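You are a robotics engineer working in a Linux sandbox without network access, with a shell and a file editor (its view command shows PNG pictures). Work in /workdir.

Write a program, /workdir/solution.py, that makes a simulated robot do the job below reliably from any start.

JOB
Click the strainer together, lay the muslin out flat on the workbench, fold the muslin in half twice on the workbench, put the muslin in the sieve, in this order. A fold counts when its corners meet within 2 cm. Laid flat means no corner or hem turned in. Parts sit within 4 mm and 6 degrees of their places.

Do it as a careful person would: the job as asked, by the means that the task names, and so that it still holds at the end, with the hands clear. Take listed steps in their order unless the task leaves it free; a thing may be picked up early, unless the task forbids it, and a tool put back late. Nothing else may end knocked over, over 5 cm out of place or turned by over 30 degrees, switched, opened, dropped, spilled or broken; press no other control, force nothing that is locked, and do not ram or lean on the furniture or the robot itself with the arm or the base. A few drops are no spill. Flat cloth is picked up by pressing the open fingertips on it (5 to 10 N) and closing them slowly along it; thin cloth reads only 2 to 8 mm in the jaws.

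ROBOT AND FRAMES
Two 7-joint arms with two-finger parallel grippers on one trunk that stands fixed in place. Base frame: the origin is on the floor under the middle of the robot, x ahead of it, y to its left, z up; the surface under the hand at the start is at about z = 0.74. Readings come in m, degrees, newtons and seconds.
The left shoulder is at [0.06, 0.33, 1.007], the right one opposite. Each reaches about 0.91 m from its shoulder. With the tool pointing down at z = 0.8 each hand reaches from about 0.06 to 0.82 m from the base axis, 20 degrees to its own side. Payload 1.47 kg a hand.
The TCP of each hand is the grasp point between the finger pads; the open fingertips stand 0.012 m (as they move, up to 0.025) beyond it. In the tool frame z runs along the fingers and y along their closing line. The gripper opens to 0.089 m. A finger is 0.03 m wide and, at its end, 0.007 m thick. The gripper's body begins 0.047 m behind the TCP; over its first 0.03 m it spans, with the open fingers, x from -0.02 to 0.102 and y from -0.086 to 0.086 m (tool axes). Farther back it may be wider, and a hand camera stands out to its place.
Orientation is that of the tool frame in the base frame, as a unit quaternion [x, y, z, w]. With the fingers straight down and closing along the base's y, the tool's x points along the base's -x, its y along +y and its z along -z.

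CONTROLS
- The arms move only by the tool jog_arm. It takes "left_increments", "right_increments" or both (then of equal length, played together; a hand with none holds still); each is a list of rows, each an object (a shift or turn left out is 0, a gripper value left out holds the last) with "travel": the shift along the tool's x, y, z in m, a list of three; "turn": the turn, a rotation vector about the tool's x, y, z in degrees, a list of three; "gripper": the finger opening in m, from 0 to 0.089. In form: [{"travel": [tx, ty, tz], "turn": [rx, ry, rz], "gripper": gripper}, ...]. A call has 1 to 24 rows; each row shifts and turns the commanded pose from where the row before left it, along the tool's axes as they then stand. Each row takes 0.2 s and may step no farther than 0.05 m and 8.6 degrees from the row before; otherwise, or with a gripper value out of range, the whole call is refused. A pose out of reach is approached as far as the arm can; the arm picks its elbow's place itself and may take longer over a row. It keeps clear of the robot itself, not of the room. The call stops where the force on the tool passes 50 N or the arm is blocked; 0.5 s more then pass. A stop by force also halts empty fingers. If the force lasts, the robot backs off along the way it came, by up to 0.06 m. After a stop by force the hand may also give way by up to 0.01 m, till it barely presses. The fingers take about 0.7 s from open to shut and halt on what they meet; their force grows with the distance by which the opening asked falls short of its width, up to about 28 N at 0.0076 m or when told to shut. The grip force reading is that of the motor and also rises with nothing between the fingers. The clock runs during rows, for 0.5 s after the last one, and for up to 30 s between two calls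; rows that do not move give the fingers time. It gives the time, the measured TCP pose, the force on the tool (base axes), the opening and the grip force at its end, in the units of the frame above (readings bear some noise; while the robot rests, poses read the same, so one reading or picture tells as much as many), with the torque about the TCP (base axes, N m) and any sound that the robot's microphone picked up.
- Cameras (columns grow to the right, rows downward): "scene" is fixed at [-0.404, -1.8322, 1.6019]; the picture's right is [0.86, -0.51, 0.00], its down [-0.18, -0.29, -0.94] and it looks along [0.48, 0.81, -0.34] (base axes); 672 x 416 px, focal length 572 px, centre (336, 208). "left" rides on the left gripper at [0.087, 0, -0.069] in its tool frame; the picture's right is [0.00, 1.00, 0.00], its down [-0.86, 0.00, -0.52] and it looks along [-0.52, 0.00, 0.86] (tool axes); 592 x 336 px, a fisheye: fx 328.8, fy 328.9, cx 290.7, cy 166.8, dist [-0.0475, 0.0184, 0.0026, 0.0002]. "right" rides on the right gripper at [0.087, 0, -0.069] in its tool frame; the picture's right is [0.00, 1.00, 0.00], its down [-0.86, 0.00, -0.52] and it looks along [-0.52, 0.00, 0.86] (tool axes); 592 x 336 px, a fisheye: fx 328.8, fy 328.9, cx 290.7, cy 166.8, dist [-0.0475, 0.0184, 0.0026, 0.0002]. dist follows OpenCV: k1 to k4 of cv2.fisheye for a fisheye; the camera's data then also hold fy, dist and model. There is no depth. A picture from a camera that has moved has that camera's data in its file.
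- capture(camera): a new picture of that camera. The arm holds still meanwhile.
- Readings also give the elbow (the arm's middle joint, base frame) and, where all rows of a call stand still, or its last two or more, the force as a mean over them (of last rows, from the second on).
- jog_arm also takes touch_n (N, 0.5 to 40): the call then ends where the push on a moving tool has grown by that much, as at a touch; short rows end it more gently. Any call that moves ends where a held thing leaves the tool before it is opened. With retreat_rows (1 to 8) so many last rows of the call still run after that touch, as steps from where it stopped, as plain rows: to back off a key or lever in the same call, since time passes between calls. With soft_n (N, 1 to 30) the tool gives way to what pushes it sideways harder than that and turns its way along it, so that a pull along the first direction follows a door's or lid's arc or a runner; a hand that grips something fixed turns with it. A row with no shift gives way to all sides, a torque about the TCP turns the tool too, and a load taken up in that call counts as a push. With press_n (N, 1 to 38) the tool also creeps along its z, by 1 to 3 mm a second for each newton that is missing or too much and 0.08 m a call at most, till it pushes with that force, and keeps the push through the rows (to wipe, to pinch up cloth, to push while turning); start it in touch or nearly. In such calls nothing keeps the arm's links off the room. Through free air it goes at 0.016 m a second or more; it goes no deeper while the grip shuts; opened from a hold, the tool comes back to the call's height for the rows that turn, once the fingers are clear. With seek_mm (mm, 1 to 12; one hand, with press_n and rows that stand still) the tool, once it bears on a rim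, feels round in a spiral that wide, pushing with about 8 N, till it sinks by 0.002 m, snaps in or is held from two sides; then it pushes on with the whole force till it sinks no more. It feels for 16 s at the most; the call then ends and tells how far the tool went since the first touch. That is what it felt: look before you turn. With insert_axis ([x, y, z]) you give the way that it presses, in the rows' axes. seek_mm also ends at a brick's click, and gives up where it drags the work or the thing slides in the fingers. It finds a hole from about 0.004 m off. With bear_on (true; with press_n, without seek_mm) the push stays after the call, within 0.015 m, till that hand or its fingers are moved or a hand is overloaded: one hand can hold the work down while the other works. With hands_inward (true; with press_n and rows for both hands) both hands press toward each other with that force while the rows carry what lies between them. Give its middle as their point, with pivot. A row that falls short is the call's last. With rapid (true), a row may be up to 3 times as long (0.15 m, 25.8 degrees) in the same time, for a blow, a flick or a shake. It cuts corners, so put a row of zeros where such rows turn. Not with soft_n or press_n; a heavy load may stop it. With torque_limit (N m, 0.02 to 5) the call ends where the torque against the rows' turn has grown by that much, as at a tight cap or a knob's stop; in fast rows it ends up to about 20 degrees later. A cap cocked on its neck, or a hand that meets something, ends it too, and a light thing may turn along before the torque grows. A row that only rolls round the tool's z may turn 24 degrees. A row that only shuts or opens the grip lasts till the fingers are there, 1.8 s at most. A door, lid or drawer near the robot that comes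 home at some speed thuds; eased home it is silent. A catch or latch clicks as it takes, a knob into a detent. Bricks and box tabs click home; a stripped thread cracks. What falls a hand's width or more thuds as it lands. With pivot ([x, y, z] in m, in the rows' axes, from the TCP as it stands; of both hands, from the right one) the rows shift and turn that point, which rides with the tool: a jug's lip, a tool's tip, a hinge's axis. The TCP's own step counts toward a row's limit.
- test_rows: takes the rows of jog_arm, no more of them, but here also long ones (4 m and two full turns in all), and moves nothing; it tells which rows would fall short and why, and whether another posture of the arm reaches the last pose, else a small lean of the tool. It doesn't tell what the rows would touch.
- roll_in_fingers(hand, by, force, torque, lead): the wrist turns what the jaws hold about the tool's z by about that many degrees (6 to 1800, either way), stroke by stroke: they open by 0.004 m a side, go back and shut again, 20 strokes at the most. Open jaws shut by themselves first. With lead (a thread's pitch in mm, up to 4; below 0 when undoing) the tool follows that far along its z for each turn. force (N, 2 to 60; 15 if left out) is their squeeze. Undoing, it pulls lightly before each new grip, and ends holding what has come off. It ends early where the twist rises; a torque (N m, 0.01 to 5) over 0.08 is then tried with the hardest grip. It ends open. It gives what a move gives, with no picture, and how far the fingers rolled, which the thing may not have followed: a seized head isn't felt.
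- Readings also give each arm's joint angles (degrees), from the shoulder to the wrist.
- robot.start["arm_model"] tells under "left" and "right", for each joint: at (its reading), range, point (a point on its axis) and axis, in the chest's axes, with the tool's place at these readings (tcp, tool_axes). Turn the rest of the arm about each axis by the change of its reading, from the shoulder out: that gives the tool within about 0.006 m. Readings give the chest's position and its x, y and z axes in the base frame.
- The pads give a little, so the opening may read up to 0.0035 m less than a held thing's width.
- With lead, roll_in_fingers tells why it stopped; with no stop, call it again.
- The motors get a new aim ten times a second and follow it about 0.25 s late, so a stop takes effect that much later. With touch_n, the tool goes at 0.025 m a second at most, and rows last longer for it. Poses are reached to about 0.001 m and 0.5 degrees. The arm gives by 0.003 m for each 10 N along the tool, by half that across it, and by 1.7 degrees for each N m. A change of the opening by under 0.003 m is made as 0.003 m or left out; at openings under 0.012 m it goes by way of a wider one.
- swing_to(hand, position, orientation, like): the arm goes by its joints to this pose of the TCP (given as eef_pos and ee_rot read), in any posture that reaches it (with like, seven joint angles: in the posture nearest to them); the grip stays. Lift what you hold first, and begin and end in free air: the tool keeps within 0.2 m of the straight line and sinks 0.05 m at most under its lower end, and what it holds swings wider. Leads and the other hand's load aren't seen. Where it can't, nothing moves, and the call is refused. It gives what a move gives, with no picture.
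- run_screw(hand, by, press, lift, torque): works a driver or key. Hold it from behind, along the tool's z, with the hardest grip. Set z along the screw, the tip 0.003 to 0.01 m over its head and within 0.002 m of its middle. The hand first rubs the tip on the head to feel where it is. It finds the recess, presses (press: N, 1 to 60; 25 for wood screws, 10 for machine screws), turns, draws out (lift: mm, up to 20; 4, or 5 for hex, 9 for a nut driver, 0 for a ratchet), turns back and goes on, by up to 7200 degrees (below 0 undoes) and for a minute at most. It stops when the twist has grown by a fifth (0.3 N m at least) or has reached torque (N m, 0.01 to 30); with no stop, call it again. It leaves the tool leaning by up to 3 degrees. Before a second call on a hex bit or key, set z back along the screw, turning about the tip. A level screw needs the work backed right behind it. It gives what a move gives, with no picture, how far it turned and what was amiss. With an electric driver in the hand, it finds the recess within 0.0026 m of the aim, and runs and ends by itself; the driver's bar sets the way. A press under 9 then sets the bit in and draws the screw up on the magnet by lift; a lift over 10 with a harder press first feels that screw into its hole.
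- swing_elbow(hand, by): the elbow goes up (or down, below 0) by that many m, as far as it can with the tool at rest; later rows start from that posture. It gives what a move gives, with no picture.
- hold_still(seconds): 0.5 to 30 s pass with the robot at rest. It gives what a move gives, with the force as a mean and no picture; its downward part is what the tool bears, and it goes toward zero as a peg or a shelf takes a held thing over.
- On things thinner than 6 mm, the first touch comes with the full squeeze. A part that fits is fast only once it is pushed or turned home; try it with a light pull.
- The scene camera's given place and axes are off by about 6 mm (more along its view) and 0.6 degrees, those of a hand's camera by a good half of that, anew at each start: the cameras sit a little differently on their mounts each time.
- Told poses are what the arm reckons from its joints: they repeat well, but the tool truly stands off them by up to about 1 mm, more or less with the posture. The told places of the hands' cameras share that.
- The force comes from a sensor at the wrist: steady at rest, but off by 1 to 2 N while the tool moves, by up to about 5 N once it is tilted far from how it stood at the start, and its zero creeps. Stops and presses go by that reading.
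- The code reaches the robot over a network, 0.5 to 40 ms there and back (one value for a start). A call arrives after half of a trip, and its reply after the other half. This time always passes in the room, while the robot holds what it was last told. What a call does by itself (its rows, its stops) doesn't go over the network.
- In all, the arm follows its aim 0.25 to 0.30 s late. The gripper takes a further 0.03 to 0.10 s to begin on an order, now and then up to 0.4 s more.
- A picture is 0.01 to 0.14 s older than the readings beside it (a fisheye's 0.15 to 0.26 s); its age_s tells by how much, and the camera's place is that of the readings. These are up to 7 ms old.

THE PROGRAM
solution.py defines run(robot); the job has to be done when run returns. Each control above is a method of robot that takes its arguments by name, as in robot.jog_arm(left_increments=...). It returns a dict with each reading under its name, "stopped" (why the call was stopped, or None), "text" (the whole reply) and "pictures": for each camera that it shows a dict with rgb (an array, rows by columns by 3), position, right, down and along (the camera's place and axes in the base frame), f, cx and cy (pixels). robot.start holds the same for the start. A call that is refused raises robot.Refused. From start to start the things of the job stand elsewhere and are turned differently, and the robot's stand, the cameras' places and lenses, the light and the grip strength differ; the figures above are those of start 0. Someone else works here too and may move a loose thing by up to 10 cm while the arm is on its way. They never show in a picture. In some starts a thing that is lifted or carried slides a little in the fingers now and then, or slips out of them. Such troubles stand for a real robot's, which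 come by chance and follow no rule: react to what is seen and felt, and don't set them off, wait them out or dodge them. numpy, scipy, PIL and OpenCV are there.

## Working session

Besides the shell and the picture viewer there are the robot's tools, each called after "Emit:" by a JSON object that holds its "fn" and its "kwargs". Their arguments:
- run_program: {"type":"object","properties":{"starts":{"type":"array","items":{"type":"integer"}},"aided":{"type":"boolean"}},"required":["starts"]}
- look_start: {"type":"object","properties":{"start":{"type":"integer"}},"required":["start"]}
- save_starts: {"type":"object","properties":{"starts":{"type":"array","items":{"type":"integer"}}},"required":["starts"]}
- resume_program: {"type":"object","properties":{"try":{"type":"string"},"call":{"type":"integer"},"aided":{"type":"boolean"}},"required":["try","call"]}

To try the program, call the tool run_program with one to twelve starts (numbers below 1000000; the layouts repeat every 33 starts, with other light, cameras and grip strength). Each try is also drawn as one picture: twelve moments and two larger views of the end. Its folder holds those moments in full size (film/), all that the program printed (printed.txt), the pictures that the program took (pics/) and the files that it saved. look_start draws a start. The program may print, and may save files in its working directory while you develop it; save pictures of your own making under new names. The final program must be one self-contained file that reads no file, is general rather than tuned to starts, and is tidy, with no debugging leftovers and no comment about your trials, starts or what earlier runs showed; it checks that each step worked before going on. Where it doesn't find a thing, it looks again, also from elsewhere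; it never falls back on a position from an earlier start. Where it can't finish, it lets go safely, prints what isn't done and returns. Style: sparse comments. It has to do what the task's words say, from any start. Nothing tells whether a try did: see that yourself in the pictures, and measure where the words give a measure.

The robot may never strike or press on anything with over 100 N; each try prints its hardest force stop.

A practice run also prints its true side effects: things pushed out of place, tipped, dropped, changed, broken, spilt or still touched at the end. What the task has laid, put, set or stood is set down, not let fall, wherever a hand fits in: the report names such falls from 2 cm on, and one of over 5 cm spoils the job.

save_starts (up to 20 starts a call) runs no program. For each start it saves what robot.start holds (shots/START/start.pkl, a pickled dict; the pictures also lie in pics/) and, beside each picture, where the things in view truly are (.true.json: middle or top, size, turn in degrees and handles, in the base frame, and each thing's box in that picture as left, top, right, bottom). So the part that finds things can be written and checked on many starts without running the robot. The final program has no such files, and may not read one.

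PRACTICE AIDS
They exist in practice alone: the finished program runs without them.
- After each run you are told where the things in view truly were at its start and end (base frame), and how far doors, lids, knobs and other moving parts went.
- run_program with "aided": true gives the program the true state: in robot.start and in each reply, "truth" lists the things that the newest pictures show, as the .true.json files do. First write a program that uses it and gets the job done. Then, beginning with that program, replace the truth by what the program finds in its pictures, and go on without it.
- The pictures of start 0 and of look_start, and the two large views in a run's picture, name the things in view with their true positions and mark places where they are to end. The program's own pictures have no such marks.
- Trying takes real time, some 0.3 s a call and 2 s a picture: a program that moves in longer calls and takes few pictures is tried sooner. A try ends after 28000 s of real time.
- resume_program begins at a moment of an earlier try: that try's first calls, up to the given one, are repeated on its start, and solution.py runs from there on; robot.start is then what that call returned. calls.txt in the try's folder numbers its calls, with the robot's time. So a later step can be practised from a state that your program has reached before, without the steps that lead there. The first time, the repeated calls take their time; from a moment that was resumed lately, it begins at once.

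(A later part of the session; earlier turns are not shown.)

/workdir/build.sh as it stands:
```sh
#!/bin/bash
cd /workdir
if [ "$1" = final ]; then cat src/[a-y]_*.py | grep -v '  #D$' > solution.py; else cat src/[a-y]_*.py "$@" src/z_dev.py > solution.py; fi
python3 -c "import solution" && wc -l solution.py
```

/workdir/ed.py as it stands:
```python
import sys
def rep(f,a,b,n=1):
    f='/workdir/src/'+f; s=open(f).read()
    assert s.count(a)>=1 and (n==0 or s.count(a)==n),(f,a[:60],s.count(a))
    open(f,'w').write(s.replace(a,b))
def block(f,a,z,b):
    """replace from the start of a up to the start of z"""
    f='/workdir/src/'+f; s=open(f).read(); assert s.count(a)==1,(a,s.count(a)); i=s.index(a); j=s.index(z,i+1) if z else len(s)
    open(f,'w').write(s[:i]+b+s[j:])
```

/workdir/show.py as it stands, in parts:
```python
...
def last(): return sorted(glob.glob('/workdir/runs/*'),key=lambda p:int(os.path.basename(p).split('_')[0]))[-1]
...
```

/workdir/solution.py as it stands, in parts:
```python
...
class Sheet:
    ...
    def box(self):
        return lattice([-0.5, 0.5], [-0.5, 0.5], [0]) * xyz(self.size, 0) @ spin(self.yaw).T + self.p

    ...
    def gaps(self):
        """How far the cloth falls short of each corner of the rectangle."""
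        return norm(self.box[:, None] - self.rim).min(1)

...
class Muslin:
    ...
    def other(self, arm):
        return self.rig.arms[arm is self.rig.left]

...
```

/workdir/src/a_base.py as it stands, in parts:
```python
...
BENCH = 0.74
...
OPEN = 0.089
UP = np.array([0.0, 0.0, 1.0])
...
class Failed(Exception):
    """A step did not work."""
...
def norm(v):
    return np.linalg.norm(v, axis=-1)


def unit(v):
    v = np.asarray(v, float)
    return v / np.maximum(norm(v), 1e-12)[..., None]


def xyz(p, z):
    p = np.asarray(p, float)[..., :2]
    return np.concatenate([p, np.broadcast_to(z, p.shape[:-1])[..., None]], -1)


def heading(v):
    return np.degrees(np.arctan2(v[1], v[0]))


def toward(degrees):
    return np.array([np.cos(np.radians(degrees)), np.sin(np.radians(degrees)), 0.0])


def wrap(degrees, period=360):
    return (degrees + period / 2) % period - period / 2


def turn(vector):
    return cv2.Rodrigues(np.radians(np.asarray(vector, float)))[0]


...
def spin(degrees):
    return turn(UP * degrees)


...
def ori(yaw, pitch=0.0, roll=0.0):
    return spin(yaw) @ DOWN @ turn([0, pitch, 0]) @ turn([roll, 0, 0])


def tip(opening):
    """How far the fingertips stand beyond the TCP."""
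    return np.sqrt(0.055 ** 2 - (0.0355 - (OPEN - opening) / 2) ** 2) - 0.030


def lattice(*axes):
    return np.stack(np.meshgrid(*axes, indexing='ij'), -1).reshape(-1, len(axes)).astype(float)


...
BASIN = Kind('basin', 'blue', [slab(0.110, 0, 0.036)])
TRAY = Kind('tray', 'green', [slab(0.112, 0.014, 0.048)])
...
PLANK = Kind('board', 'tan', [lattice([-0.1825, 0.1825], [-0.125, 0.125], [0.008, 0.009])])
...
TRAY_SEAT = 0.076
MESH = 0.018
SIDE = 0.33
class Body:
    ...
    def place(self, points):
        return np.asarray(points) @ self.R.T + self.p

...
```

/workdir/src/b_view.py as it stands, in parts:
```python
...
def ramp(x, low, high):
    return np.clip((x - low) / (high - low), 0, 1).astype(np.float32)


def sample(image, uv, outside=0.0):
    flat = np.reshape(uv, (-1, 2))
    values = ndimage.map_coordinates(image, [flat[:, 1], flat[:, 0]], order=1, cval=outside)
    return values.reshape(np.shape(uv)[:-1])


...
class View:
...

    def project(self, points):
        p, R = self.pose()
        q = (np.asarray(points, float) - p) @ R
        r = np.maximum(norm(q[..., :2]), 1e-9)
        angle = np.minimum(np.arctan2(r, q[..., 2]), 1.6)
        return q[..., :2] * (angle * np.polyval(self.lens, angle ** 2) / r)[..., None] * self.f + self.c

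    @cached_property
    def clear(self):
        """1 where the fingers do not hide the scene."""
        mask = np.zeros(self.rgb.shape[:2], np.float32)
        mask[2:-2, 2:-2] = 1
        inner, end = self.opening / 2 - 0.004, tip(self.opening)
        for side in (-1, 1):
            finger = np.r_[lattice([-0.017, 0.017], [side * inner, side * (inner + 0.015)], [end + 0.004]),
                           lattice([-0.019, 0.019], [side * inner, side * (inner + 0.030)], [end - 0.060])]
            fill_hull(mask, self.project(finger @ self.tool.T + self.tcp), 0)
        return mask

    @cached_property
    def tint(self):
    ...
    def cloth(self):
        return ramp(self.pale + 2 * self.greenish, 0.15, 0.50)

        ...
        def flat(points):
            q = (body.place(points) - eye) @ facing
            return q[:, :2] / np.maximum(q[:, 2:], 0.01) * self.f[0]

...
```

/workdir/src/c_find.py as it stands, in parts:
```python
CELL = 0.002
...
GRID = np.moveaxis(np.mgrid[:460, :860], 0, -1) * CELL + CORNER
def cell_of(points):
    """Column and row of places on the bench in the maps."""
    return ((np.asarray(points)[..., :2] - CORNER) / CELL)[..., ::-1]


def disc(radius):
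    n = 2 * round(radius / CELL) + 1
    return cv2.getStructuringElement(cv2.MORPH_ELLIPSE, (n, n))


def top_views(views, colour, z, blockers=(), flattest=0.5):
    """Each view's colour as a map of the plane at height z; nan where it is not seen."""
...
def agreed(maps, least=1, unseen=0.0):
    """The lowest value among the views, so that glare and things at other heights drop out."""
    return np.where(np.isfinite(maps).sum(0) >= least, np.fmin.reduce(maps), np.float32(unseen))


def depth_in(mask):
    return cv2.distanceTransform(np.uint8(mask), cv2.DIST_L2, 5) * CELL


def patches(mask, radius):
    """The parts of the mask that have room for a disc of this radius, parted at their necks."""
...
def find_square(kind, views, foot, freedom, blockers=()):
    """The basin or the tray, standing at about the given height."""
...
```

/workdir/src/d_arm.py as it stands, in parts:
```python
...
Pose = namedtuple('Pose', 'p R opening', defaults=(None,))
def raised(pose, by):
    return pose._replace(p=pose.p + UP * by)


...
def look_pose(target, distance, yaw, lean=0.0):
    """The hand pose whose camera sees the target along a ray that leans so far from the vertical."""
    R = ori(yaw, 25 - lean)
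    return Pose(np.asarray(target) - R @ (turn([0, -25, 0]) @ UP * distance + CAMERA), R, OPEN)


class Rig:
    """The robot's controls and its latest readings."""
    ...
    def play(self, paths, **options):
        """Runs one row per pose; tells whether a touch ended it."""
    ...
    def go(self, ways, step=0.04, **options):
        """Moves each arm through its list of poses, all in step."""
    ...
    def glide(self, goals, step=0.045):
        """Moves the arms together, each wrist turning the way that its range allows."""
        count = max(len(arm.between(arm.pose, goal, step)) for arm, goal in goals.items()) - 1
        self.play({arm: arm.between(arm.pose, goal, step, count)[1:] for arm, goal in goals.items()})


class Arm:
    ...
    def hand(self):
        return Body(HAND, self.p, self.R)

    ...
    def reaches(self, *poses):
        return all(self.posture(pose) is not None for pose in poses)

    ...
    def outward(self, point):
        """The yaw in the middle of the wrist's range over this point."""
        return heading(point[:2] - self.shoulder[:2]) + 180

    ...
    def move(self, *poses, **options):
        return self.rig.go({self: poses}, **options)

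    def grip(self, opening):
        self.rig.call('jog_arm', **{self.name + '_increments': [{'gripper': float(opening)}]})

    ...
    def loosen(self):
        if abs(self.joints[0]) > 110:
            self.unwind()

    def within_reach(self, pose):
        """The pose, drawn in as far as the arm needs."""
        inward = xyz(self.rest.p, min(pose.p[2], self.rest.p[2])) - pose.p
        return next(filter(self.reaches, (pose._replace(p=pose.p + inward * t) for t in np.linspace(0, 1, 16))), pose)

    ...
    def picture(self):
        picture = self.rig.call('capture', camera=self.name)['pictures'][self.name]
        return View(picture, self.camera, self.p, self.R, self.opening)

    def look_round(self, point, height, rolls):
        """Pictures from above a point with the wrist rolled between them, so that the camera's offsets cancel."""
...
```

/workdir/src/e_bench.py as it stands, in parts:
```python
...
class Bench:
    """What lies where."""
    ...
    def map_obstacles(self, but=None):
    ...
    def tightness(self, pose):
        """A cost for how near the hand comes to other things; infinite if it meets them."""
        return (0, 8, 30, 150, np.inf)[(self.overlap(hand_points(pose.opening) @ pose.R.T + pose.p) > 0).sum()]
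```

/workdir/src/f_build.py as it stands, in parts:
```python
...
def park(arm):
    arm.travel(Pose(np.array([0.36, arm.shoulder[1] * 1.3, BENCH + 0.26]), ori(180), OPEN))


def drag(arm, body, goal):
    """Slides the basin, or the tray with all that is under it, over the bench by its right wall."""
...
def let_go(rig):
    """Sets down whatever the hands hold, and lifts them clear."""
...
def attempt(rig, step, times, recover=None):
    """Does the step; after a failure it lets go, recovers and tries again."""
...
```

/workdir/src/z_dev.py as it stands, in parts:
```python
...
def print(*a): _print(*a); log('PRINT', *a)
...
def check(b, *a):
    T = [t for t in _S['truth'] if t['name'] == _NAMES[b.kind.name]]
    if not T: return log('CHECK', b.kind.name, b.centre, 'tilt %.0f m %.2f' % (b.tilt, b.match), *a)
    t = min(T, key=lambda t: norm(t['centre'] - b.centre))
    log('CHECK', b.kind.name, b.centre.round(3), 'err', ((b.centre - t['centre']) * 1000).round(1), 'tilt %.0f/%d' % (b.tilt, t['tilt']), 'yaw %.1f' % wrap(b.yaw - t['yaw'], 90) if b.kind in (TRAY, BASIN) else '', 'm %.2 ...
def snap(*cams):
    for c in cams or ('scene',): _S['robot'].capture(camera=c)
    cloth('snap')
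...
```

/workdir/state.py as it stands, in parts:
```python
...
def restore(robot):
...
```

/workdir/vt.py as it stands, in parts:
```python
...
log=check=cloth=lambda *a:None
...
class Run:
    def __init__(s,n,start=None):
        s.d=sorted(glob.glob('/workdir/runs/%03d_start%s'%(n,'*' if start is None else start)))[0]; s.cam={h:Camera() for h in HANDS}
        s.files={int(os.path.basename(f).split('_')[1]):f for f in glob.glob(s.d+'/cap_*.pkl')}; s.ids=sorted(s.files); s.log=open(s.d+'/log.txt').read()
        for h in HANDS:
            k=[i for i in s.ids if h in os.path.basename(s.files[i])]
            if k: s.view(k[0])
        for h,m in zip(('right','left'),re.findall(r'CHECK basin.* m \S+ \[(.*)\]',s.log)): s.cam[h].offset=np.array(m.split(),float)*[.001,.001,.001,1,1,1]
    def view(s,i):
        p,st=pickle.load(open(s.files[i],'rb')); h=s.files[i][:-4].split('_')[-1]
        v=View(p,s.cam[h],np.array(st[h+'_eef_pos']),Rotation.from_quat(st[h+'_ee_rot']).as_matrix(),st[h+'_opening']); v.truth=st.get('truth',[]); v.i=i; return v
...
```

View /workdir/tmp/a.png

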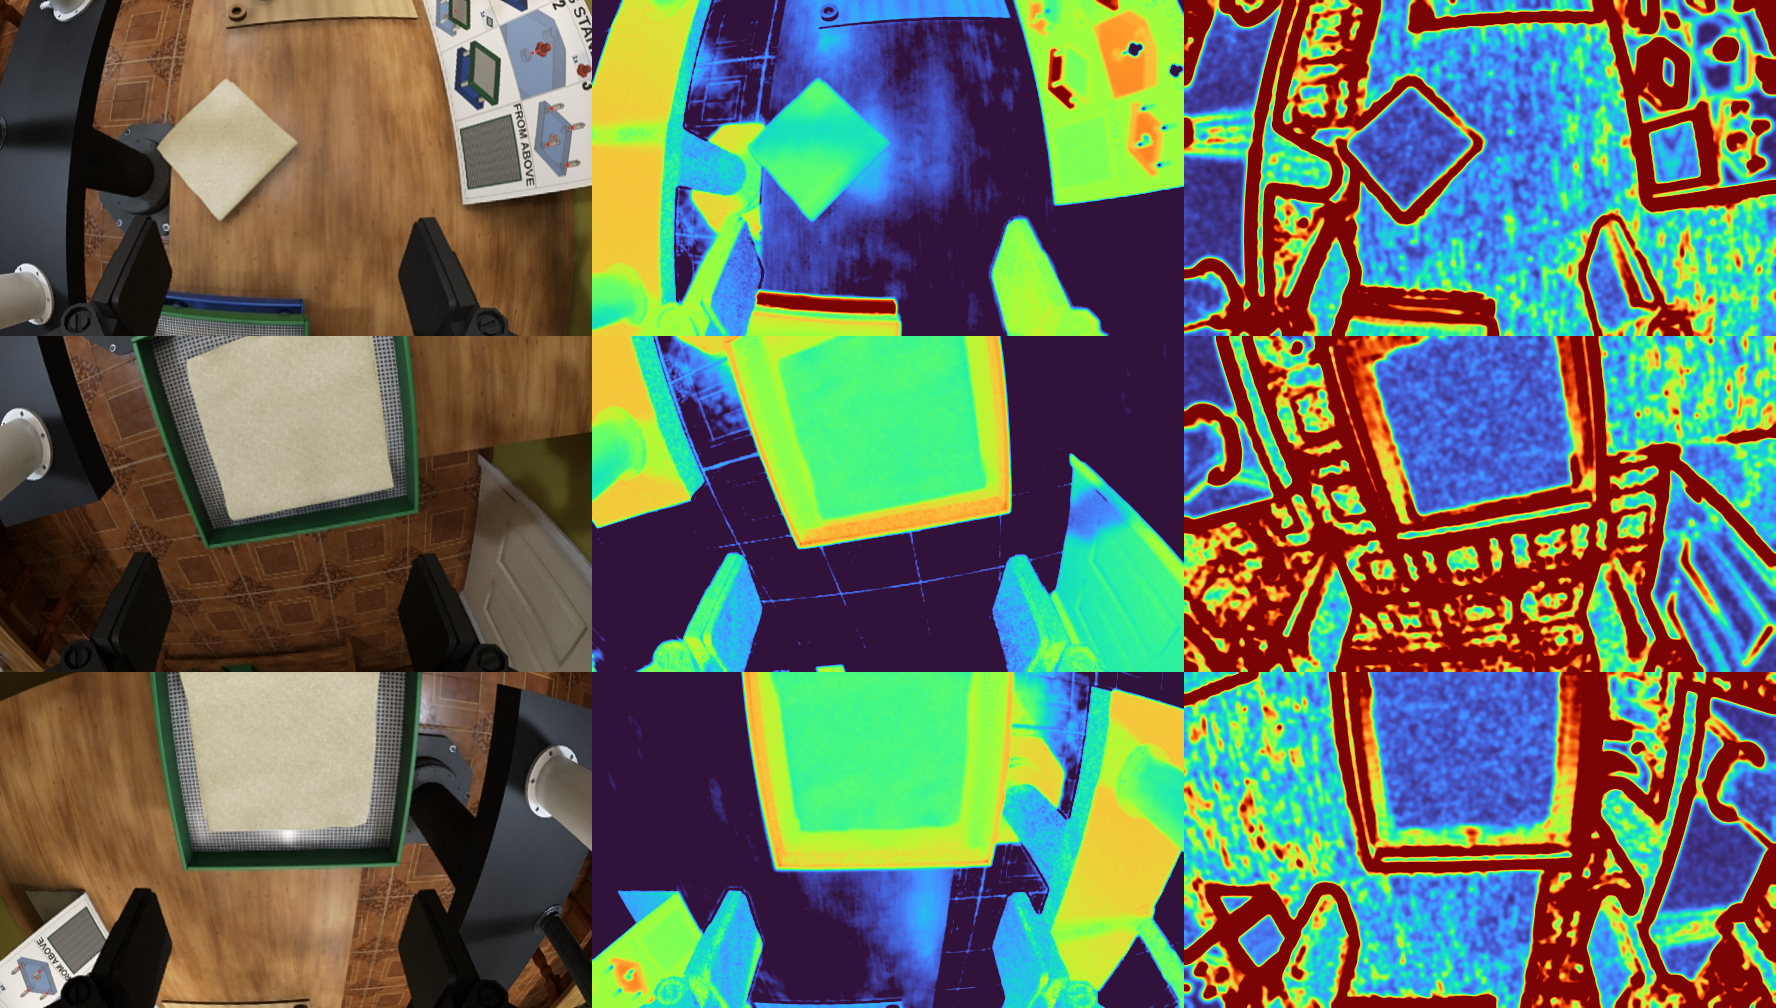

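```bash
cd /workdir; cat > src/g_cloth.py <<'E'
# ---------------------------------------------------------------- the muslin

# The fingertips' way through a fold: distance from its end, height, and roll of the hand.
FOLD = [(-0.262, 0.030, -15), (-0.228, 0.043, 10), (-0.180, 0.060, 30), (-0.122, 0.065, 35), (-0.063, 0.050, 35),
        (-0.019, 0.025, 35), (0, 0.012, 35)]
SHAPES = np.array([(1, 1), (1, 0.5), (0.5, 0.5)]) * SIDE
Corner = namedtuple('Corner', 'p inward doubt')


def fingers_at(point, R, opening=0.0):
    return Pose(np.asarray(point) - R[:, 2] * tip(opening), R, opening)


def scooping(side, roll):
    """The hand with its fingers closing fore and aft, its camera inward, and pointing ahead for a roll below 0."""
    return ori(90 * side, 0, -roll * side)


class Sheet:
    """The muslin as it lies: its outline, and the least rectangle round that, with the long side first."""

    def __init__(self, mask):
        self.mask, self.depth, self.inside = mask, depth_in(mask), xyz(GRID[mask], BENCH)
        self.area = mask.sum() * CELL ** 2
        rim = max(cv2.findContours(np.uint8(mask), cv2.RETR_EXTERNAL, cv2.CHAIN_APPROX_NONE)[0], key=len)[:, 0]
        self.rim = xyz(GRID[rim[:, 1], rim[:, 0]], BENCH)
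        centre, size, yaw = cv2.minAreaRect(np.float32(self.rim[:, :2] * 1000))
        self.p, self.size = xyz(np.array(centre) / 1000, BENCH), np.sort(size)[::-1] / 1000
        self.yaw = wrap(yaw + 90 * (size[1] > size[0]), 180)
        self.box = lattice([-0.5, 0.5], [-0.5, 0.5], [0]) * xyz(self.size, 0) @ spin(self.yaw).T + self.p
        self.gaps = norm(self.box[:, None] - self.rim).min(1)

    def is_folded(self, times):
        """Whether it has the size of so many true folds, with every corner out."""
        excess = self.size - SHAPES[times]
        return -0.012 < excess.min() and excess.max() < 0.019 and self.gaps.max() < 0.018 and self.area > 0.9 * self.size.prod()

    def end(self, direction, y=None):
        """The middle of the far (1) or near (-1) hem, or its point at this y."""
        points = self.inside if y is None else self.inside[np.abs(self.inside[:, 1] - y) < 0.02]
        band = points[points[:, 0] * direction > (points[:, 0] * direction).max() - 0.04]
        inner = (band[:, 0] * direction).min() * direction
        return np.array([2 * band[:, 0].mean() - inner, np.percentile(band[:, 1], [2, 98]).mean(), BENCH])

    def corners(self):
        """The points of the outline that may be corners of the cloth."""
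        shares = np.array([sample(cv2.filter2D(np.float32(self.mask), -1, disc(r) / disc(r).sum()), cell_of(self.rim))
                           for r in (0.02, 0.04, 0.07)])
        sharp = shares[:2].mean(0)
        found = []
        for i in np.argsort(sharp):
            if sharp[i] < 0.42 and all(norm(self.rim[i] - other.p) > 0.05 for other in found):
                near = self.inside[norm(self.inside - self.rim[i]) < 0.04]
                found.append(Corner(self.rim[i], unit(near.mean(0) - self.rim[i]), np.abs(shares[:, i] - 0.27).sum()))
        return found

    def doubt_of_hem(self, a, b):
        """How unlike one whole straight hem the border between two points is."""
        length = norm(b - a)
        aside = (self.rim - a) @ np.cross(UP, unit(b - a))
        bulge = min(aside.max(), -aside.min())
        bay = norm(np.linspace(a, b, 20)[:, None] - self.rim).min(1).max()
        return 3 * abs(length - SIDE) + 5 * max(bulge, bay) if 0.26 < length < SIDE + 0.02 and bulge < 0.035 else np.inf

    def hold_near(self, point, R, opening):
        """The pose nearest to the point that has both fingertips on the cloth."""
        tips = np.outer([-1, 1], R[:, 1] * (opening / 2 + 0.003))
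        room = sample(self.depth, cell_of(self.inside[:, None] + tips)).min(1)
        best = (norm(self.inside - point) + 5 * np.maximum(0.012 - opening / 10 - room, 0)).argmin()
        return fingers_at(self.inside[best] + R[:, 0] * np.clip(R[2, 0] / 15, -0.012, 0.012), R, opening)


class Muslin:
    """Spreads and folds the muslin in the middle of the bench, between the strainer and the board."""

    def __init__(self, rig, bench):
        self.rig, self.bench = rig, bench
        self.sides = {rig.left: 1, rig.right: -1}
        self.edge = bench.front
        left = bench.board.place(PLANK.points)[:, 1].min() - SIDE / 2 - 0.025
        self.middle = min(max(0, bench.side + 0.385), left)
        self.place = np.array([self.edge + 0.19, self.middle, BENCH])
        self.last_seen = xyz(GRID[bench.heap].mean(0), BENCH) if bench.heap.any() else self.place
        self.folds, self.turned = 0, 0.0
        bench.heap[:] = False

    def run(self):
        bench = self.bench
        y = np.clip(self.middle - 0.35, bench.side + 0.07, bench.side + 0.115)
        attempt(self.rig, lambda: self.move_strainer(self.edge + 0.102, y), 4)
        for _ in range(24):
            if attempt(self.rig, self.advance, 5):
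                break
        else:
            raise Failed('the muslin does not stay flat and folded')
        attempt(self.rig, lambda: self.move_strainer(self.edge + 0.135, bench.side + 0.175), 4)

    def advance(self):
        """Takes the next step from the state that the cloth is seen in; tells whether that was the last."""
        rig = self.rig
        sheet = self.find()
        if sheet.rim[:, 0].min() < self.edge + 0.006:
            self.push(sheet, np.array([0.05, 0, 0]), 0)
            sheet = self.look()
        folds = next((n for n in range(self.folds, -1, -1) if sheet.is_folded(n)), None)
        log('STATE', folds)  #D
        self.folds = folds or 0
        if folds is None:
            self.spread(sheet)
        elif folds == 0:
            self.fold(self.line_up(sheet, self.middle), {rig.left: 0.138, rig.right: -0.138})
        elif folds == 1:
            self.fold(self.line_up(sheet, self.middle - 0.06), {rig.right: 0})
        else:
            self.find_strainer()
            self.transfer(self.line_up(sheet, self.middle - 0.03))
        return folds == 2

    def find_strainer(self):
        bench = self.bench
        for height in 0.24, 0.32:
            views = self.rig.right.look_round(bench.tray.p, height, (-85, 85))
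            if tray := find_square(TRAY, views, BENCH + TRAY_SEAT, 'xyw'):
                check(tray)  #D
                bench.tray, bench.basin = tray, Body(BASIN, xyz(tray.p, BENCH), tray.R)
                return views
        raise Failed('the strainer is not found')

    def move_strainer(self, x, y):
        park(self.rig.left)
        self.find_strainer()
        goal = Body(TRAY, (x, y, BENCH + TRAY_SEAT), np.eye(3))
        drag(self.rig.right, self.bench.tray, goal)
        self.bench.tray = goal
        self.find_strainer()
        if norm(self.bench.tray.p - goal.p) > 0.012:
            raise Failed('the strainer is not where it was put')

    def look(self, target=None):
        """The muslin as both hands see it from above."""
        rig, bench = self.rig, self.bench
        target = self.place if target is None else target
        rig.glide({arm: arm.within_reach(raised(arm.pose, max(0, BENCH + 0.19 - arm.p[2]))) for arm in rig.arms})
        for arm in rig.arms:
            arm.loosen()
        rig.glide({arm: arm.within_reach(look_pose(target, 0.52, 90 * side, -16)) for arm, side in self.sides.items()})
        views = [rig.left.look(), rig.right.picture()]
        seen = agreed(top_views(views, 'cloth', BENCH + 0.002, [bench.tray, bench.basin, bench.board], 0.35)) > 0.5
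        seen &= (cv2.dilate(bench.floor, disc(0.004)) < BENCH + 0.002) & (GRID > [bench.front + 0.002, bench.side]).all(-1)
        found = patches(seen, 0.025)
        if not found:
            raise Failed('the muslin is not seen')
        sheet = Sheet(max(found, key=np.sum))
        self.turned = self.turned * bool(self.folds) + wrap(sheet.yaw - self.turned * bool(self.folds), 90)
        cloth('look', sheet.p[:2].round(3), sheet.size.round(3), 'yaw %.1f area %.3f' % (sheet.yaw, sheet.area / SIDE ** 2), (sheet.gaps * 1000).round())  #D
        return sheet

    def find(self):
        """Looks about till the muslin is well in view."""
        for target in self.last_seen, self.place + [0.15, -0.25, 0], self.place + [0.1, 0.1, 0]:
            with suppress(Failed):
                sheet = self.look(target)
                self.last_seen = self.place
                return sheet if norm(sheet.p - target) < 0.08 else self.look(sheet.p)
        raise Failed('the muslin is not found')

    def follow(self, steps, step=0.04, **options):
        """Moves the hands together through steps that give a pose for each."""
        return self.rig.go({arm: [poses[arm] for poses in steps] for arm in steps[0]}, step, **options)

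    def lift(self, arms, by):
        self.follow([{arm: raised(arm.pose, by) for arm in arms}], 0.02)

    def check_held(self, arms):
        if not all(arm.holding for arm in arms):
            raise Failed('the muslin is not in the fingers')

    def touch_down(self, poses, force):
        """Brings the fingertips down on the cloth."""
        self.rig.glide({arm: arm.within_reach(raised(pose, 0.16)) for arm, pose in poses.items()})
        self.follow([{arm: raised(pose, 0.04) for arm, pose in poses.items()}])
        self.follow([{arm: raised(pose, 0.014) for arm, pose in poses.items()}], 0.005, touch_n=4)
        for arm, pose in poses.items():
            arm.move(raised(pose, -0.008), step=0.002, touch_n=force)
            if arm.p[2] > pose.p[2] + 0.016:
                raise Failed('the fingers did not come down on the muslin')

    def slide(self, poses, shifts, by=0.0):
        """Slides the cloth over the bench under the fingertips."""
        self.touch_down(poses, 1.5)
        count = 3 + int(max(norm(shifts).max() / 0.012, abs(by) / 5))
        self.rig.play({arm: [Pose(arm.p + shift * t, spin(by * t) @ arm.R) for t in np.linspace(0, 1, count)]
                       for arm, shift in zip(poses, np.array(shifts))}, press_n=3)
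        self.lift(poses, 0.06)

    def palms(self, x, y, shift):
        """Both hands side by side on the cloth, leaning as far as the reach needs."""
        poses = {}
        for arm, side in self.sides.items():
            for pitch in 0, 12, -12, 24:
                pose = poses[arm] = fingers_at((x, y + side * 0.112, BENCH), ori(180, pitch), 0.06)
                if arm.reaches(raised(pose, 0.06), raised(pose._replace(p=pose.p + shift), 0.06)):
                    break
        return poses

    def push(self, sheet, shift, by):
        """Shifts the cloth and turns it about its middle, keeping it flat."""
        if sheet.size[1] > 0.27:
            poses = self.palms(sheet.p[0] + 0.09 * np.sign(shift[0]), sheet.p[1], shift)
            return self.slide(poses, [shift + (spin(by) - np.eye(3)) @ (pose.p - sheet.p) for pose in poses.values()], by)
        arm = self.rig.right
        yaw = arm.outward(sheet.p) - by / 2
        yaw += wrap(sheet.yaw + 90 - yaw, 180 if sheet.size[0] > 0.25 else 90)
        self.slide({arm: sheet.hold_near(sheet.p, ori(yaw), OPEN)}, [shift], by * 1.04)

    def on_corner(self, arm, sheet, corner, opening, pitches):
        """A cost and a pose with both fingertips on the corner and the hand's camera over the cloth."""
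        options = []
        for twist, pitch in lattice(range(-60, 61, 20), pitches):
            pose = sheet.hold_near(corner.p, ori(heading(-corner.inward) + twist, pitch), opening)
            options.append((self.bench.tightness(raised(pose, 0.012)) / 800 + (abs(twist) + 2 * abs(pitch)) / 600, pose))
        options.sort(key=lambda option: option[0])
        usable = ((cost + corner.doubt, pose) for cost, pose in options if arm.reaches(pose, raised(pose, 0.06)))
        return next(usable, (np.inf, None))

    def spread(self, sheet):
        """Hangs the cloth out by the two ends of a hem if they show; otherwise draws it open."""
        self.bench.map_obstacles()
        corners = sheet.corners()
        log('corners', [((c.p[:2] * 1000).round().astype(int).tolist(), round(heading(c.inward)), round(c.doubt, 2)) for c in corners])  #D
        lefts, rights = ([self.on_corner(arm, sheet, corner, 0.045, [0]) for corner in corners] for arm in self.rig.arms)
        pairs = [(a + b + sheet.doubt_of_hem(one.p, two.p) + 0.05 * (1 - unit(left.p - right.p)[1]), left, right)
                 for one, (a, left) in zip(corners, lefts) for two, (b, right) in zip(corners, rights)
                 if a + b < np.inf and left.p[1] > right.p[1] - 0.03]
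        cost, *poses = min(pairs, key=lambda pair: pair[0], default=[np.inf])
        log('pair', cost)  #D
        if cost < 0.9:
            self.hang_and_lay(dict(zip(self.rig.arms, poses)))
        else:
            self.pull_out(sheet, corners)

    def pull_out(self, sheet, corners):
        """Draws the cloth by one corner across the middle of the bench."""
        options = []
        for corner in corners:
            for arm in self.rig.arms:
                cost, pose = self.on_corner(arm, sheet, corner, 0, (0, 12, -12, -20, 24, 36))
                for side in 1, -1:
                    goal = self.place + [-0.05, side * 0.14, 0]
                    ahead = unit(goal - sheet.p) @ unit(corner.p - sheet.p)
                    options.append((cost - 0.5 * ahead - norm(goal - sheet.p), arm, pose, goal))
        cost, arm, pose, goal = min(options, key=lambda option: option[0], default=[np.inf] * 4)
        if cost == np.inf:
            raise Failed('no corner of the muslin can be reached')
        park(self.rig.arms[arm is self.rig.left])
        self.slide({arm: pose}, [xyz(goal - pose.p, 0)])

    def pinch(self, poses):
        self.touch_down(poses, 3)
        closing = np.r_[1, 1, np.linspace(1, 0, 13), 0, 0]
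        self.rig.play({arm: [arm.pose._replace(opening=pose.opening * c) for c in closing] for arm, pose in poses.items()},
                      press_n=7)
        self.check_held(poses)

    def hang_and_lay(self, poses):
        """Lifts the cloth by two corners, draws it taut and lays it down; the pinches fall open over the edge."""
        rig = self.rig

        def hands(x, z, lean=0, opening=0.0):
            return {arm: fingers_at((self.edge + x, self.middle + side * half, BENCH + z),
                                    turn([0, -lean, 0]) @ ori(110 * side))._replace(opening=opening)
                    for arm, side in self.sides.items()}

        self.pinch(poses)
        half = min(norm(rig.left.p - rig.right.p) / 2 - 0.004, 0.128)
        self.lift(poses, 0.06)
        rig.glide(hands(0.23, 0.16), 0.025)
        rig.glide(hands(0.25, 0.34), 0.025)
        half = 0.16
        taut = self.follow([hands(0.25, 0.34)], 0.0015, touch_n=2)
        half = (rig.left.p[1] - rig.right.p[1]) / 2 - 0.002
        log('taut', taut, half), snap()  #D
        far = min(0.43, 0.77 - self.edge)
        self.follow([hands(far, 0.325, 24), hands(far - 0.07, 0.26, 24), hands(0.08, 0.04), hands(-0.02, 0.006)], 0.018)
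        self.follow([hands(-0.02, 0.006, 0, 0.05)] * 4 + [hands(-0.02, 0.07, 0, 0.05)], 0.02)
        shift = np.array([0.085, 0, 0])
        self.slide(self.palms(self.edge + 0.23, self.middle, shift), [shift] * 2)

    def line_up(self, sheet, y):
        """Brings the hem to be folded, or at last the four corners, just over the front edge."""
        for _ in range(7):
            by = (0, 90, 225)[self.folds] - self.turned
            centre = sheet.p if self.folds == 2 or abs(by) > 15 else sheet.end(1) - toward(-by) * SIDE / 2
            shift = np.array([self.edge + (0.080 if self.folds == 2 else 0.150), y, BENCH]) - centre
            log('line up', shift, by)  #D
            if abs(by) > 15:
                shift = self.place + [0.015 if self.folds < 2 else -0.04, 0, 0] - centre
            elif abs(shift[0]) + abs(np.radians(by)) * sheet.size[1] / 4 < 0.0045 and abs(shift[1]) < 0.02:
                return sheet
            self.push(sheet, shift, by)
            sheet = self.look()
            if abs(sheet.area / SHAPES[self.folds].prod() - 1) > 0.25:
                raise Failed('the muslin has lost its shape')
        raise Failed('the muslin does not line up with the edge')

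    def scoop(self, places, overhang):
        """Gets one finger under what hangs over the edge, lifts it level and shuts the other finger on it."""
        def hands(x, z, opening=0.085):
            poses = {}
            for arm, y in places.items():
                R = scooping(self.sides[arm], -33)
                poses[arm] = fingers_at([self.edge + x, y, BENCH + z] - R[:, 1] * self.sides[arm] * opening / 2, R, opening)
            return poses

        self.rig.glide(hands(0.06, 0.15))
        self.follow([hands(-0.012, 0.07), hands(-0.02 - overhang / 2, 0.004), hands(-0.016, -0.016), hands(-0.002, -0.021)], 0.02)
        steps = [hands(-0.002, z) for z in np.r_[np.linspace(-0.021, 0.009, 7), 0.009]]
        steps += [hands(0.001, 0.009, opening) for opening in np.r_[np.linspace(0.085, 0, 12), 0, 0]]
        self.rig.play({arm: [poses[arm] for poses in steps] for arm in places})
        snap('right', 'scene')  #D
        self.check_held(places)

    def fold(self, sheet, spans):
        """Takes the near hem over onto the far one; the spans are the hands' distances from its middle."""
        def hands(x, z, roll, opening=0.0):
            return {arm: fingers_at(end + [x, 0, z], scooping(self.sides[arm], roll))._replace(opening=opening)
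                    for arm, end in ends.items()}

        ends = {arm: sheet.end(1, sheet.end(1)[1] + span) for arm, span in spans.items()}
        for end in ends.values():
            overhang = self.edge + SIDE - end[0]
            end[0] -= overhang + 0.006
        most = next((roll for roll in range(20, -15, -3)
                     if all(arm.reaches(pose) for arm, pose in hands(0.03, 0.05, roll).items())), -15)
        log('fold', list(ends.values()), most)  #D
        self.scoop({arm: sheet.end(-1)[1] + span for arm, span in spans.items()}, 0.016)
        self.follow([hands(x, z, min(roll, most)) for x, z, roll in FOLD], 0.015)
        snap('right', 'scene')  #D
        self.check_held(spans)
        self.folds += 1
        gap = max(arm.opening for arm in spans) / 2 + 0.014
        self.follow([hands(0, 0.012, most, gap)] * 4 + [hands(0.03, 0.016, most, gap), hands(0.03, 0.05, most, gap)], 0.01)
        self.follow([hands(-0.02, 0.12, min(most, 0), gap)], 0.03)

    def transfer(self, sheet):
        """Lifts the folded cloth by its four corners and lays it along the diagonal of the sieve."""
        arm, tray = self.rig.right, self.bench.tray
        R = spin(wrap(tray.yaw, 90) - 45)

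        def over_bench(x, z):
            return fingers_at((self.edge + x, y, BENCH + z), scooping(-1, -37))

        def over_sieve(along, z, roll):
            return fingers_at(tray.p + R[:, 0] * along + UP * (MESH + z), R @ scooping(-1, roll))

        y = sheet.box[sheet.box[:, 0].argmin(), 1]
        self.scoop({arm: y}, 0.038)
        arm.move(over_bench(0.01, 0.06), over_bench(0.09, 0.22), over_bench(0.18, 0.35),
                 over_sieve(0.135, 0.255, -35), over_sieve(0.115, 0.196, -35), over_sieve(0.056, 0.127, -42),
                 over_sieve(-0.023, 0.059, -42), over_sieve(-0.058, 0.025, -33), step=0.02)
        snap('right', 'scene')  #D
        self.check_held([arm])
        arm.grip(0.025)
        arm.move(Pose(arm.p - arm.R[:, 2] * 0.08, arm.R), step=0.015)
        laid = self.in_sieve()
        if not (laid and laid.is_folded(2)):
            raise Failed('the muslin does not lie folded in the sieve')

    def in_sieve(self):
        """What lies on the mesh, told from it by being lighter and more yellow; None if it is bare."""
        views, tray = self.find_strainer(), self.bench.tray
        cream = np.fmax.reduce(top_views(views, 'cream', tray.p[2] + MESH + 0.005))
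        inner = (np.abs((xyz(GRID, 0) - tray.p) @ tray.R)[..., :2].max(-1) < 0.1) & np.isfinite(cream)
        low, high = np.percentile(cream[inner], [10, 85])
        found = patches(inner & (cream > (low + high) / 2), 0.025)
        log('sieve', low, high, [(s.size, s.gaps, s.area / SIDE ** 2) for s in map(Sheet, found)]), cloth('sieve')  #D
        return Sheet(max(found, key=np.sum)) if found and high - low > 0.4 else None


E
python3 - <<'E'
from ed import *
rep('b_view.py','''    @cached_property
    def tone(self):''','''    @cached_property
    def cream(self):
        return cv2.GaussianBlur(self.tone / 2 - 2 * self.pale, (0, 0), 1.5)

    @cached_property
    def tone(self):''')
E
cat > src/y_run.py <<'E'
def run(robot):
    rig = Rig(robot)
    bench = Bench(rig)
    left_to_do = ['click the strainer together', 'lay the muslin flat, fold it twice and put it in the sieve']
    try:
        for arm in rig.right, rig.left:
            attempt(rig, arm.unwind, 2)
        attempt(rig, bench.explore, 3)
        for job in Assembly, Muslin:
            job(rig, bench).run()
            left_to_do.pop(0)
    except Failed as trouble:
        print(f'not done: {"; ".join(left_to_do)} ({trouble})')
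    finally:
        with suppress(Failed):
            let_go(rig)
            for arm in rig.arms:
                park(arm)
E
cat > t20.py <<'E'
from vt import *
r0=Run(38,18)
r=Run.__new__(Run); r.d='runs/049_start18'; r.cam=r0.cam
r.files={int(os.path.basename(f).split('_')[1]):f for f in glob.glob(r.d+'/cap_*.pkl')}
r2=Run.__new__(Run); r2.d='runs/045_start18'; r2.cam=r0.cam
r2.files={int(os.path.basename(f).split('_')[1]):f for f in glob.glob(r2.d+'/cap_*.pkl')}
for views in ([r.view(123),r.view(126)],[r2.view(22),r2.view(25)]):
    tray=find_square(TRAY, views, BENCH + TRAY_SEAT, 'xyw')
    for red in (np.fmax,np.fmin):
        cream = red.reduce(top_views(views, 'cream', tray.p[2] + MESH + 0.005))
        inner = (np.abs((xyz(GRID, 0) - tray.p) @ tray.R)[..., :2].max(-1) < 0.1) & np.isfinite(cream)
        low, high = np.percentile(cream[inner], [10, 85])
        found = patches(inner & (cream > (low + high) / 2), 0.025)
        print(inner.sum(),low, high, [(s.size, s.gaps, s.area / SIDE ** 2, s.is_folded(2)) for s in map(Sheet, found)])
E
python3 t20.py
cat > x3.py <<'E'
def run(robot):
    rig, b, m = restore(robot)
    m.last_seen = np.array([b.front + 0.36, b.side + 0.17, BENCH])
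    m.run()
E
./build.sh state.py x3.py
```

```text
10000 0.8127529680728912 1.44685218334198 [(array([0.1857, 0.1743]), array([0.0182, 0.0138, 0.0035, 0.0033]), np.float64(0.27379247015610647), np.False_)]
10000 0.7752556800842285 1.4206298351287843 [(array([0.1878, 0.1741]), array([0.0198, 0.0156, 0.0022, 0.0033]), np.float64(0.27463728191000913), np.False_)]
10000 0.7480546355247497 1.0597729563713074 [(array([0.1842, 0.179 ]), array([0.0462, 0.0263, 0.0045, 0.0375]), np.float64(0.2287235996326905), np.False_)]
10000 0.7377720177173615 0.9588322877883911 [(array([0.1913, 0.1895]), array([0.0256, 0.0366, 0.0371, 0.0052]), np.float64(0.27243342516069785), np.False_)]
1835 solution.py
```

```bash
cd /workdir; cat >> t20.py <<'E'
ims=[]
for views in ([r.view(123),r.view(126)],[r2.view(22),r2.view(25)]):
    tray=find_square(TRAY, views, BENCH + TRAY_SEAT, 'xyw'); c,rw=cell_of(tray.p).round().astype(int); row=[]
    for f,lo,hi in (('cream',0.5,1.7),('pale',0.4,1.0)):
        for m in top_views(views,f,tray.p[2]+MESH+0.005):
            row.append(cv2.resize(cv2.applyColorMap(np.uint8(np.nan_to_num(ramp(m,lo,hi))*255),cv2.COLORMAP_TURBO)[rw-60:rw+60,c-60:c+60][::-1,::-1],None,fx=2.5,fy=2.5))
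    ims.append(np.hstack(row))
cv2.imwrite('tmp/a.png',np.vstack(ims))
E
python3 t20.py >/dev/null
```

```text
(no output)
```

View /workdir/tmp/a.png

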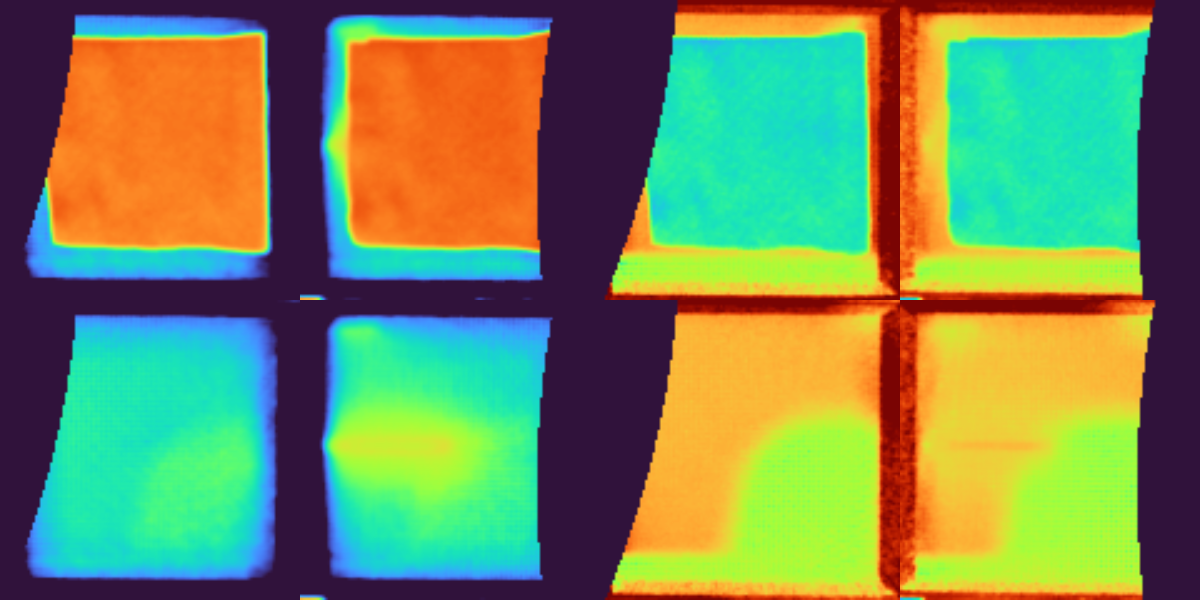

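```bash
cd /workdir; python3 - <<'E'
from ed import *
block('b_view.py','''    @cached_property
    def cream(self):''','''    @cached_property
    def tone(self):''','')
block('g_cloth.py','        laid = self.in_sieve()',None,'''        self.check_sieve()

    def check_sieve(self):
        """The cloth is told from the mesh by being more yellow."""
        views, tray = self.find_strainer(), self.bench.tray
        pale = np.fmax.reduce(top_views(views, 'pale', tray.p[2] + MESH + 0.006))
        inner = (np.abs((xyz(GRID, 0) - tray.p) @ tray.R)[..., :2].max(-1) < 0.102) & np.isfinite(pale)
        found = map(Sheet, patches(inner & (pale < np.percentile(pale[inner], [50, 85]).mean()), 0.025))
        log('sieve', np.percentile(pale[inner], [50, 85]), [(s.size, s.gaps, s.area / SIDE ** 2) for s in map(Sheet, patches(inner & (pale < np.percentile(pale[inner], [50, 85]).mean()), 0.025))]), cloth('sieve')  #D
        if not any(np.abs(sheet.size - SIDE / 2).max() < 0.028 and sheet.area > 0.2 * SIDE ** 2 for sheet in found):
            raise Failed('the muslin does not lie folded in the sieve')


''')
E
./build.sh state.py x3.py
```

```text
1829 solution.py
```

Emit:
{"fn": "resume_program", "kwargs": {"try": "038_start9", "call": 212, "aided": true}}

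```text
start 9: the program ran to its end; ended at 1445 s after 510 calls; force stops 0; side effects: strain cloth is still touched; picture: runs/050_start9/film.png
truly, at the start (base frame, m): catch basin middle [0.369, -0.296, 0.758], turned -91.0 degrees; mesh tray middle [0.507, 0.458, 0.769], turned -100.0 degrees; drain plug middle [0.298, 0.296, 0.766], turned -138.0 degrees; stand leg middle [0.399, 0.246, 0.79], turned 129.0 degrees; stand leg middle [0.388, 0.289, 0.79], turned 115.0 degrees; stand leg middle [0.324, 0.494, 0.781], turned -28.0 degrees; stand leg middle [0.471, 0.292, 0.79], turned -114.0 degrees; muslin middle [0.611, -0.287, 0.76], its own corners [[0.703, -0.225, 0.741], [0.667, -0.337, 0.741], [0.614, -0.439, 0.756], [0.481, -0.223, 0.746]], 34% lying open; workbench top [0.63, 0.3, 0.74], turned -90.0 degrees; sieve top [0.507, 0.458, 0.764], turned -100.0 degrees; strainer board middle [0.455, 0.355, 0.751], turned -90.0 degrees
truly, at the end (base frame, m): catch basin middle [0.334, -0.349, 0.758], turned -90.0 degrees; mesh tray middle [0.334, -0.35, 0.84], turned 180.0 degrees; stand leg middle [0.416, -0.267, 0.787], turned -87.0 degrees; stand leg middle [0.252, -0.266, 0.787], turned -160.0 degrees; muslin middle [0.444, -0.004, 0.743], its own corners [[0.605, 0.155, 0.759], [0.602, -0.148, 0.742], [0.285, -0.16, 0.757], [0.296, 0.143, 0.769]], 87% lying open; workbench top [0.63, 0.3, 0.74], turned -90.0 degrees; sieve top [0.334, -0.35, 0.835], turned -90.0 degrees; strainer leaflet middle [0.812, 0.192, 0.873], turned -76.0 degrees
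trying again: the muslin is not in the fingers
trying again: the muslin is not in the fingers
trying again: the muslin is not in the fingers
trying again: the muslin is not in the fingers
trying again: the muslin is not in the fingers
trying again: the muslin is not in the fingers
trying again: the muslin is not in the fingers
trying again: stopped in row 4 (right hand): the held thing left the tool; the commanded pose is now the measured one
trying again: the muslin is not in the fingers
trying again: the muslin is not in the fingers
EXC Failed('the muslin is not in the fingers')
```

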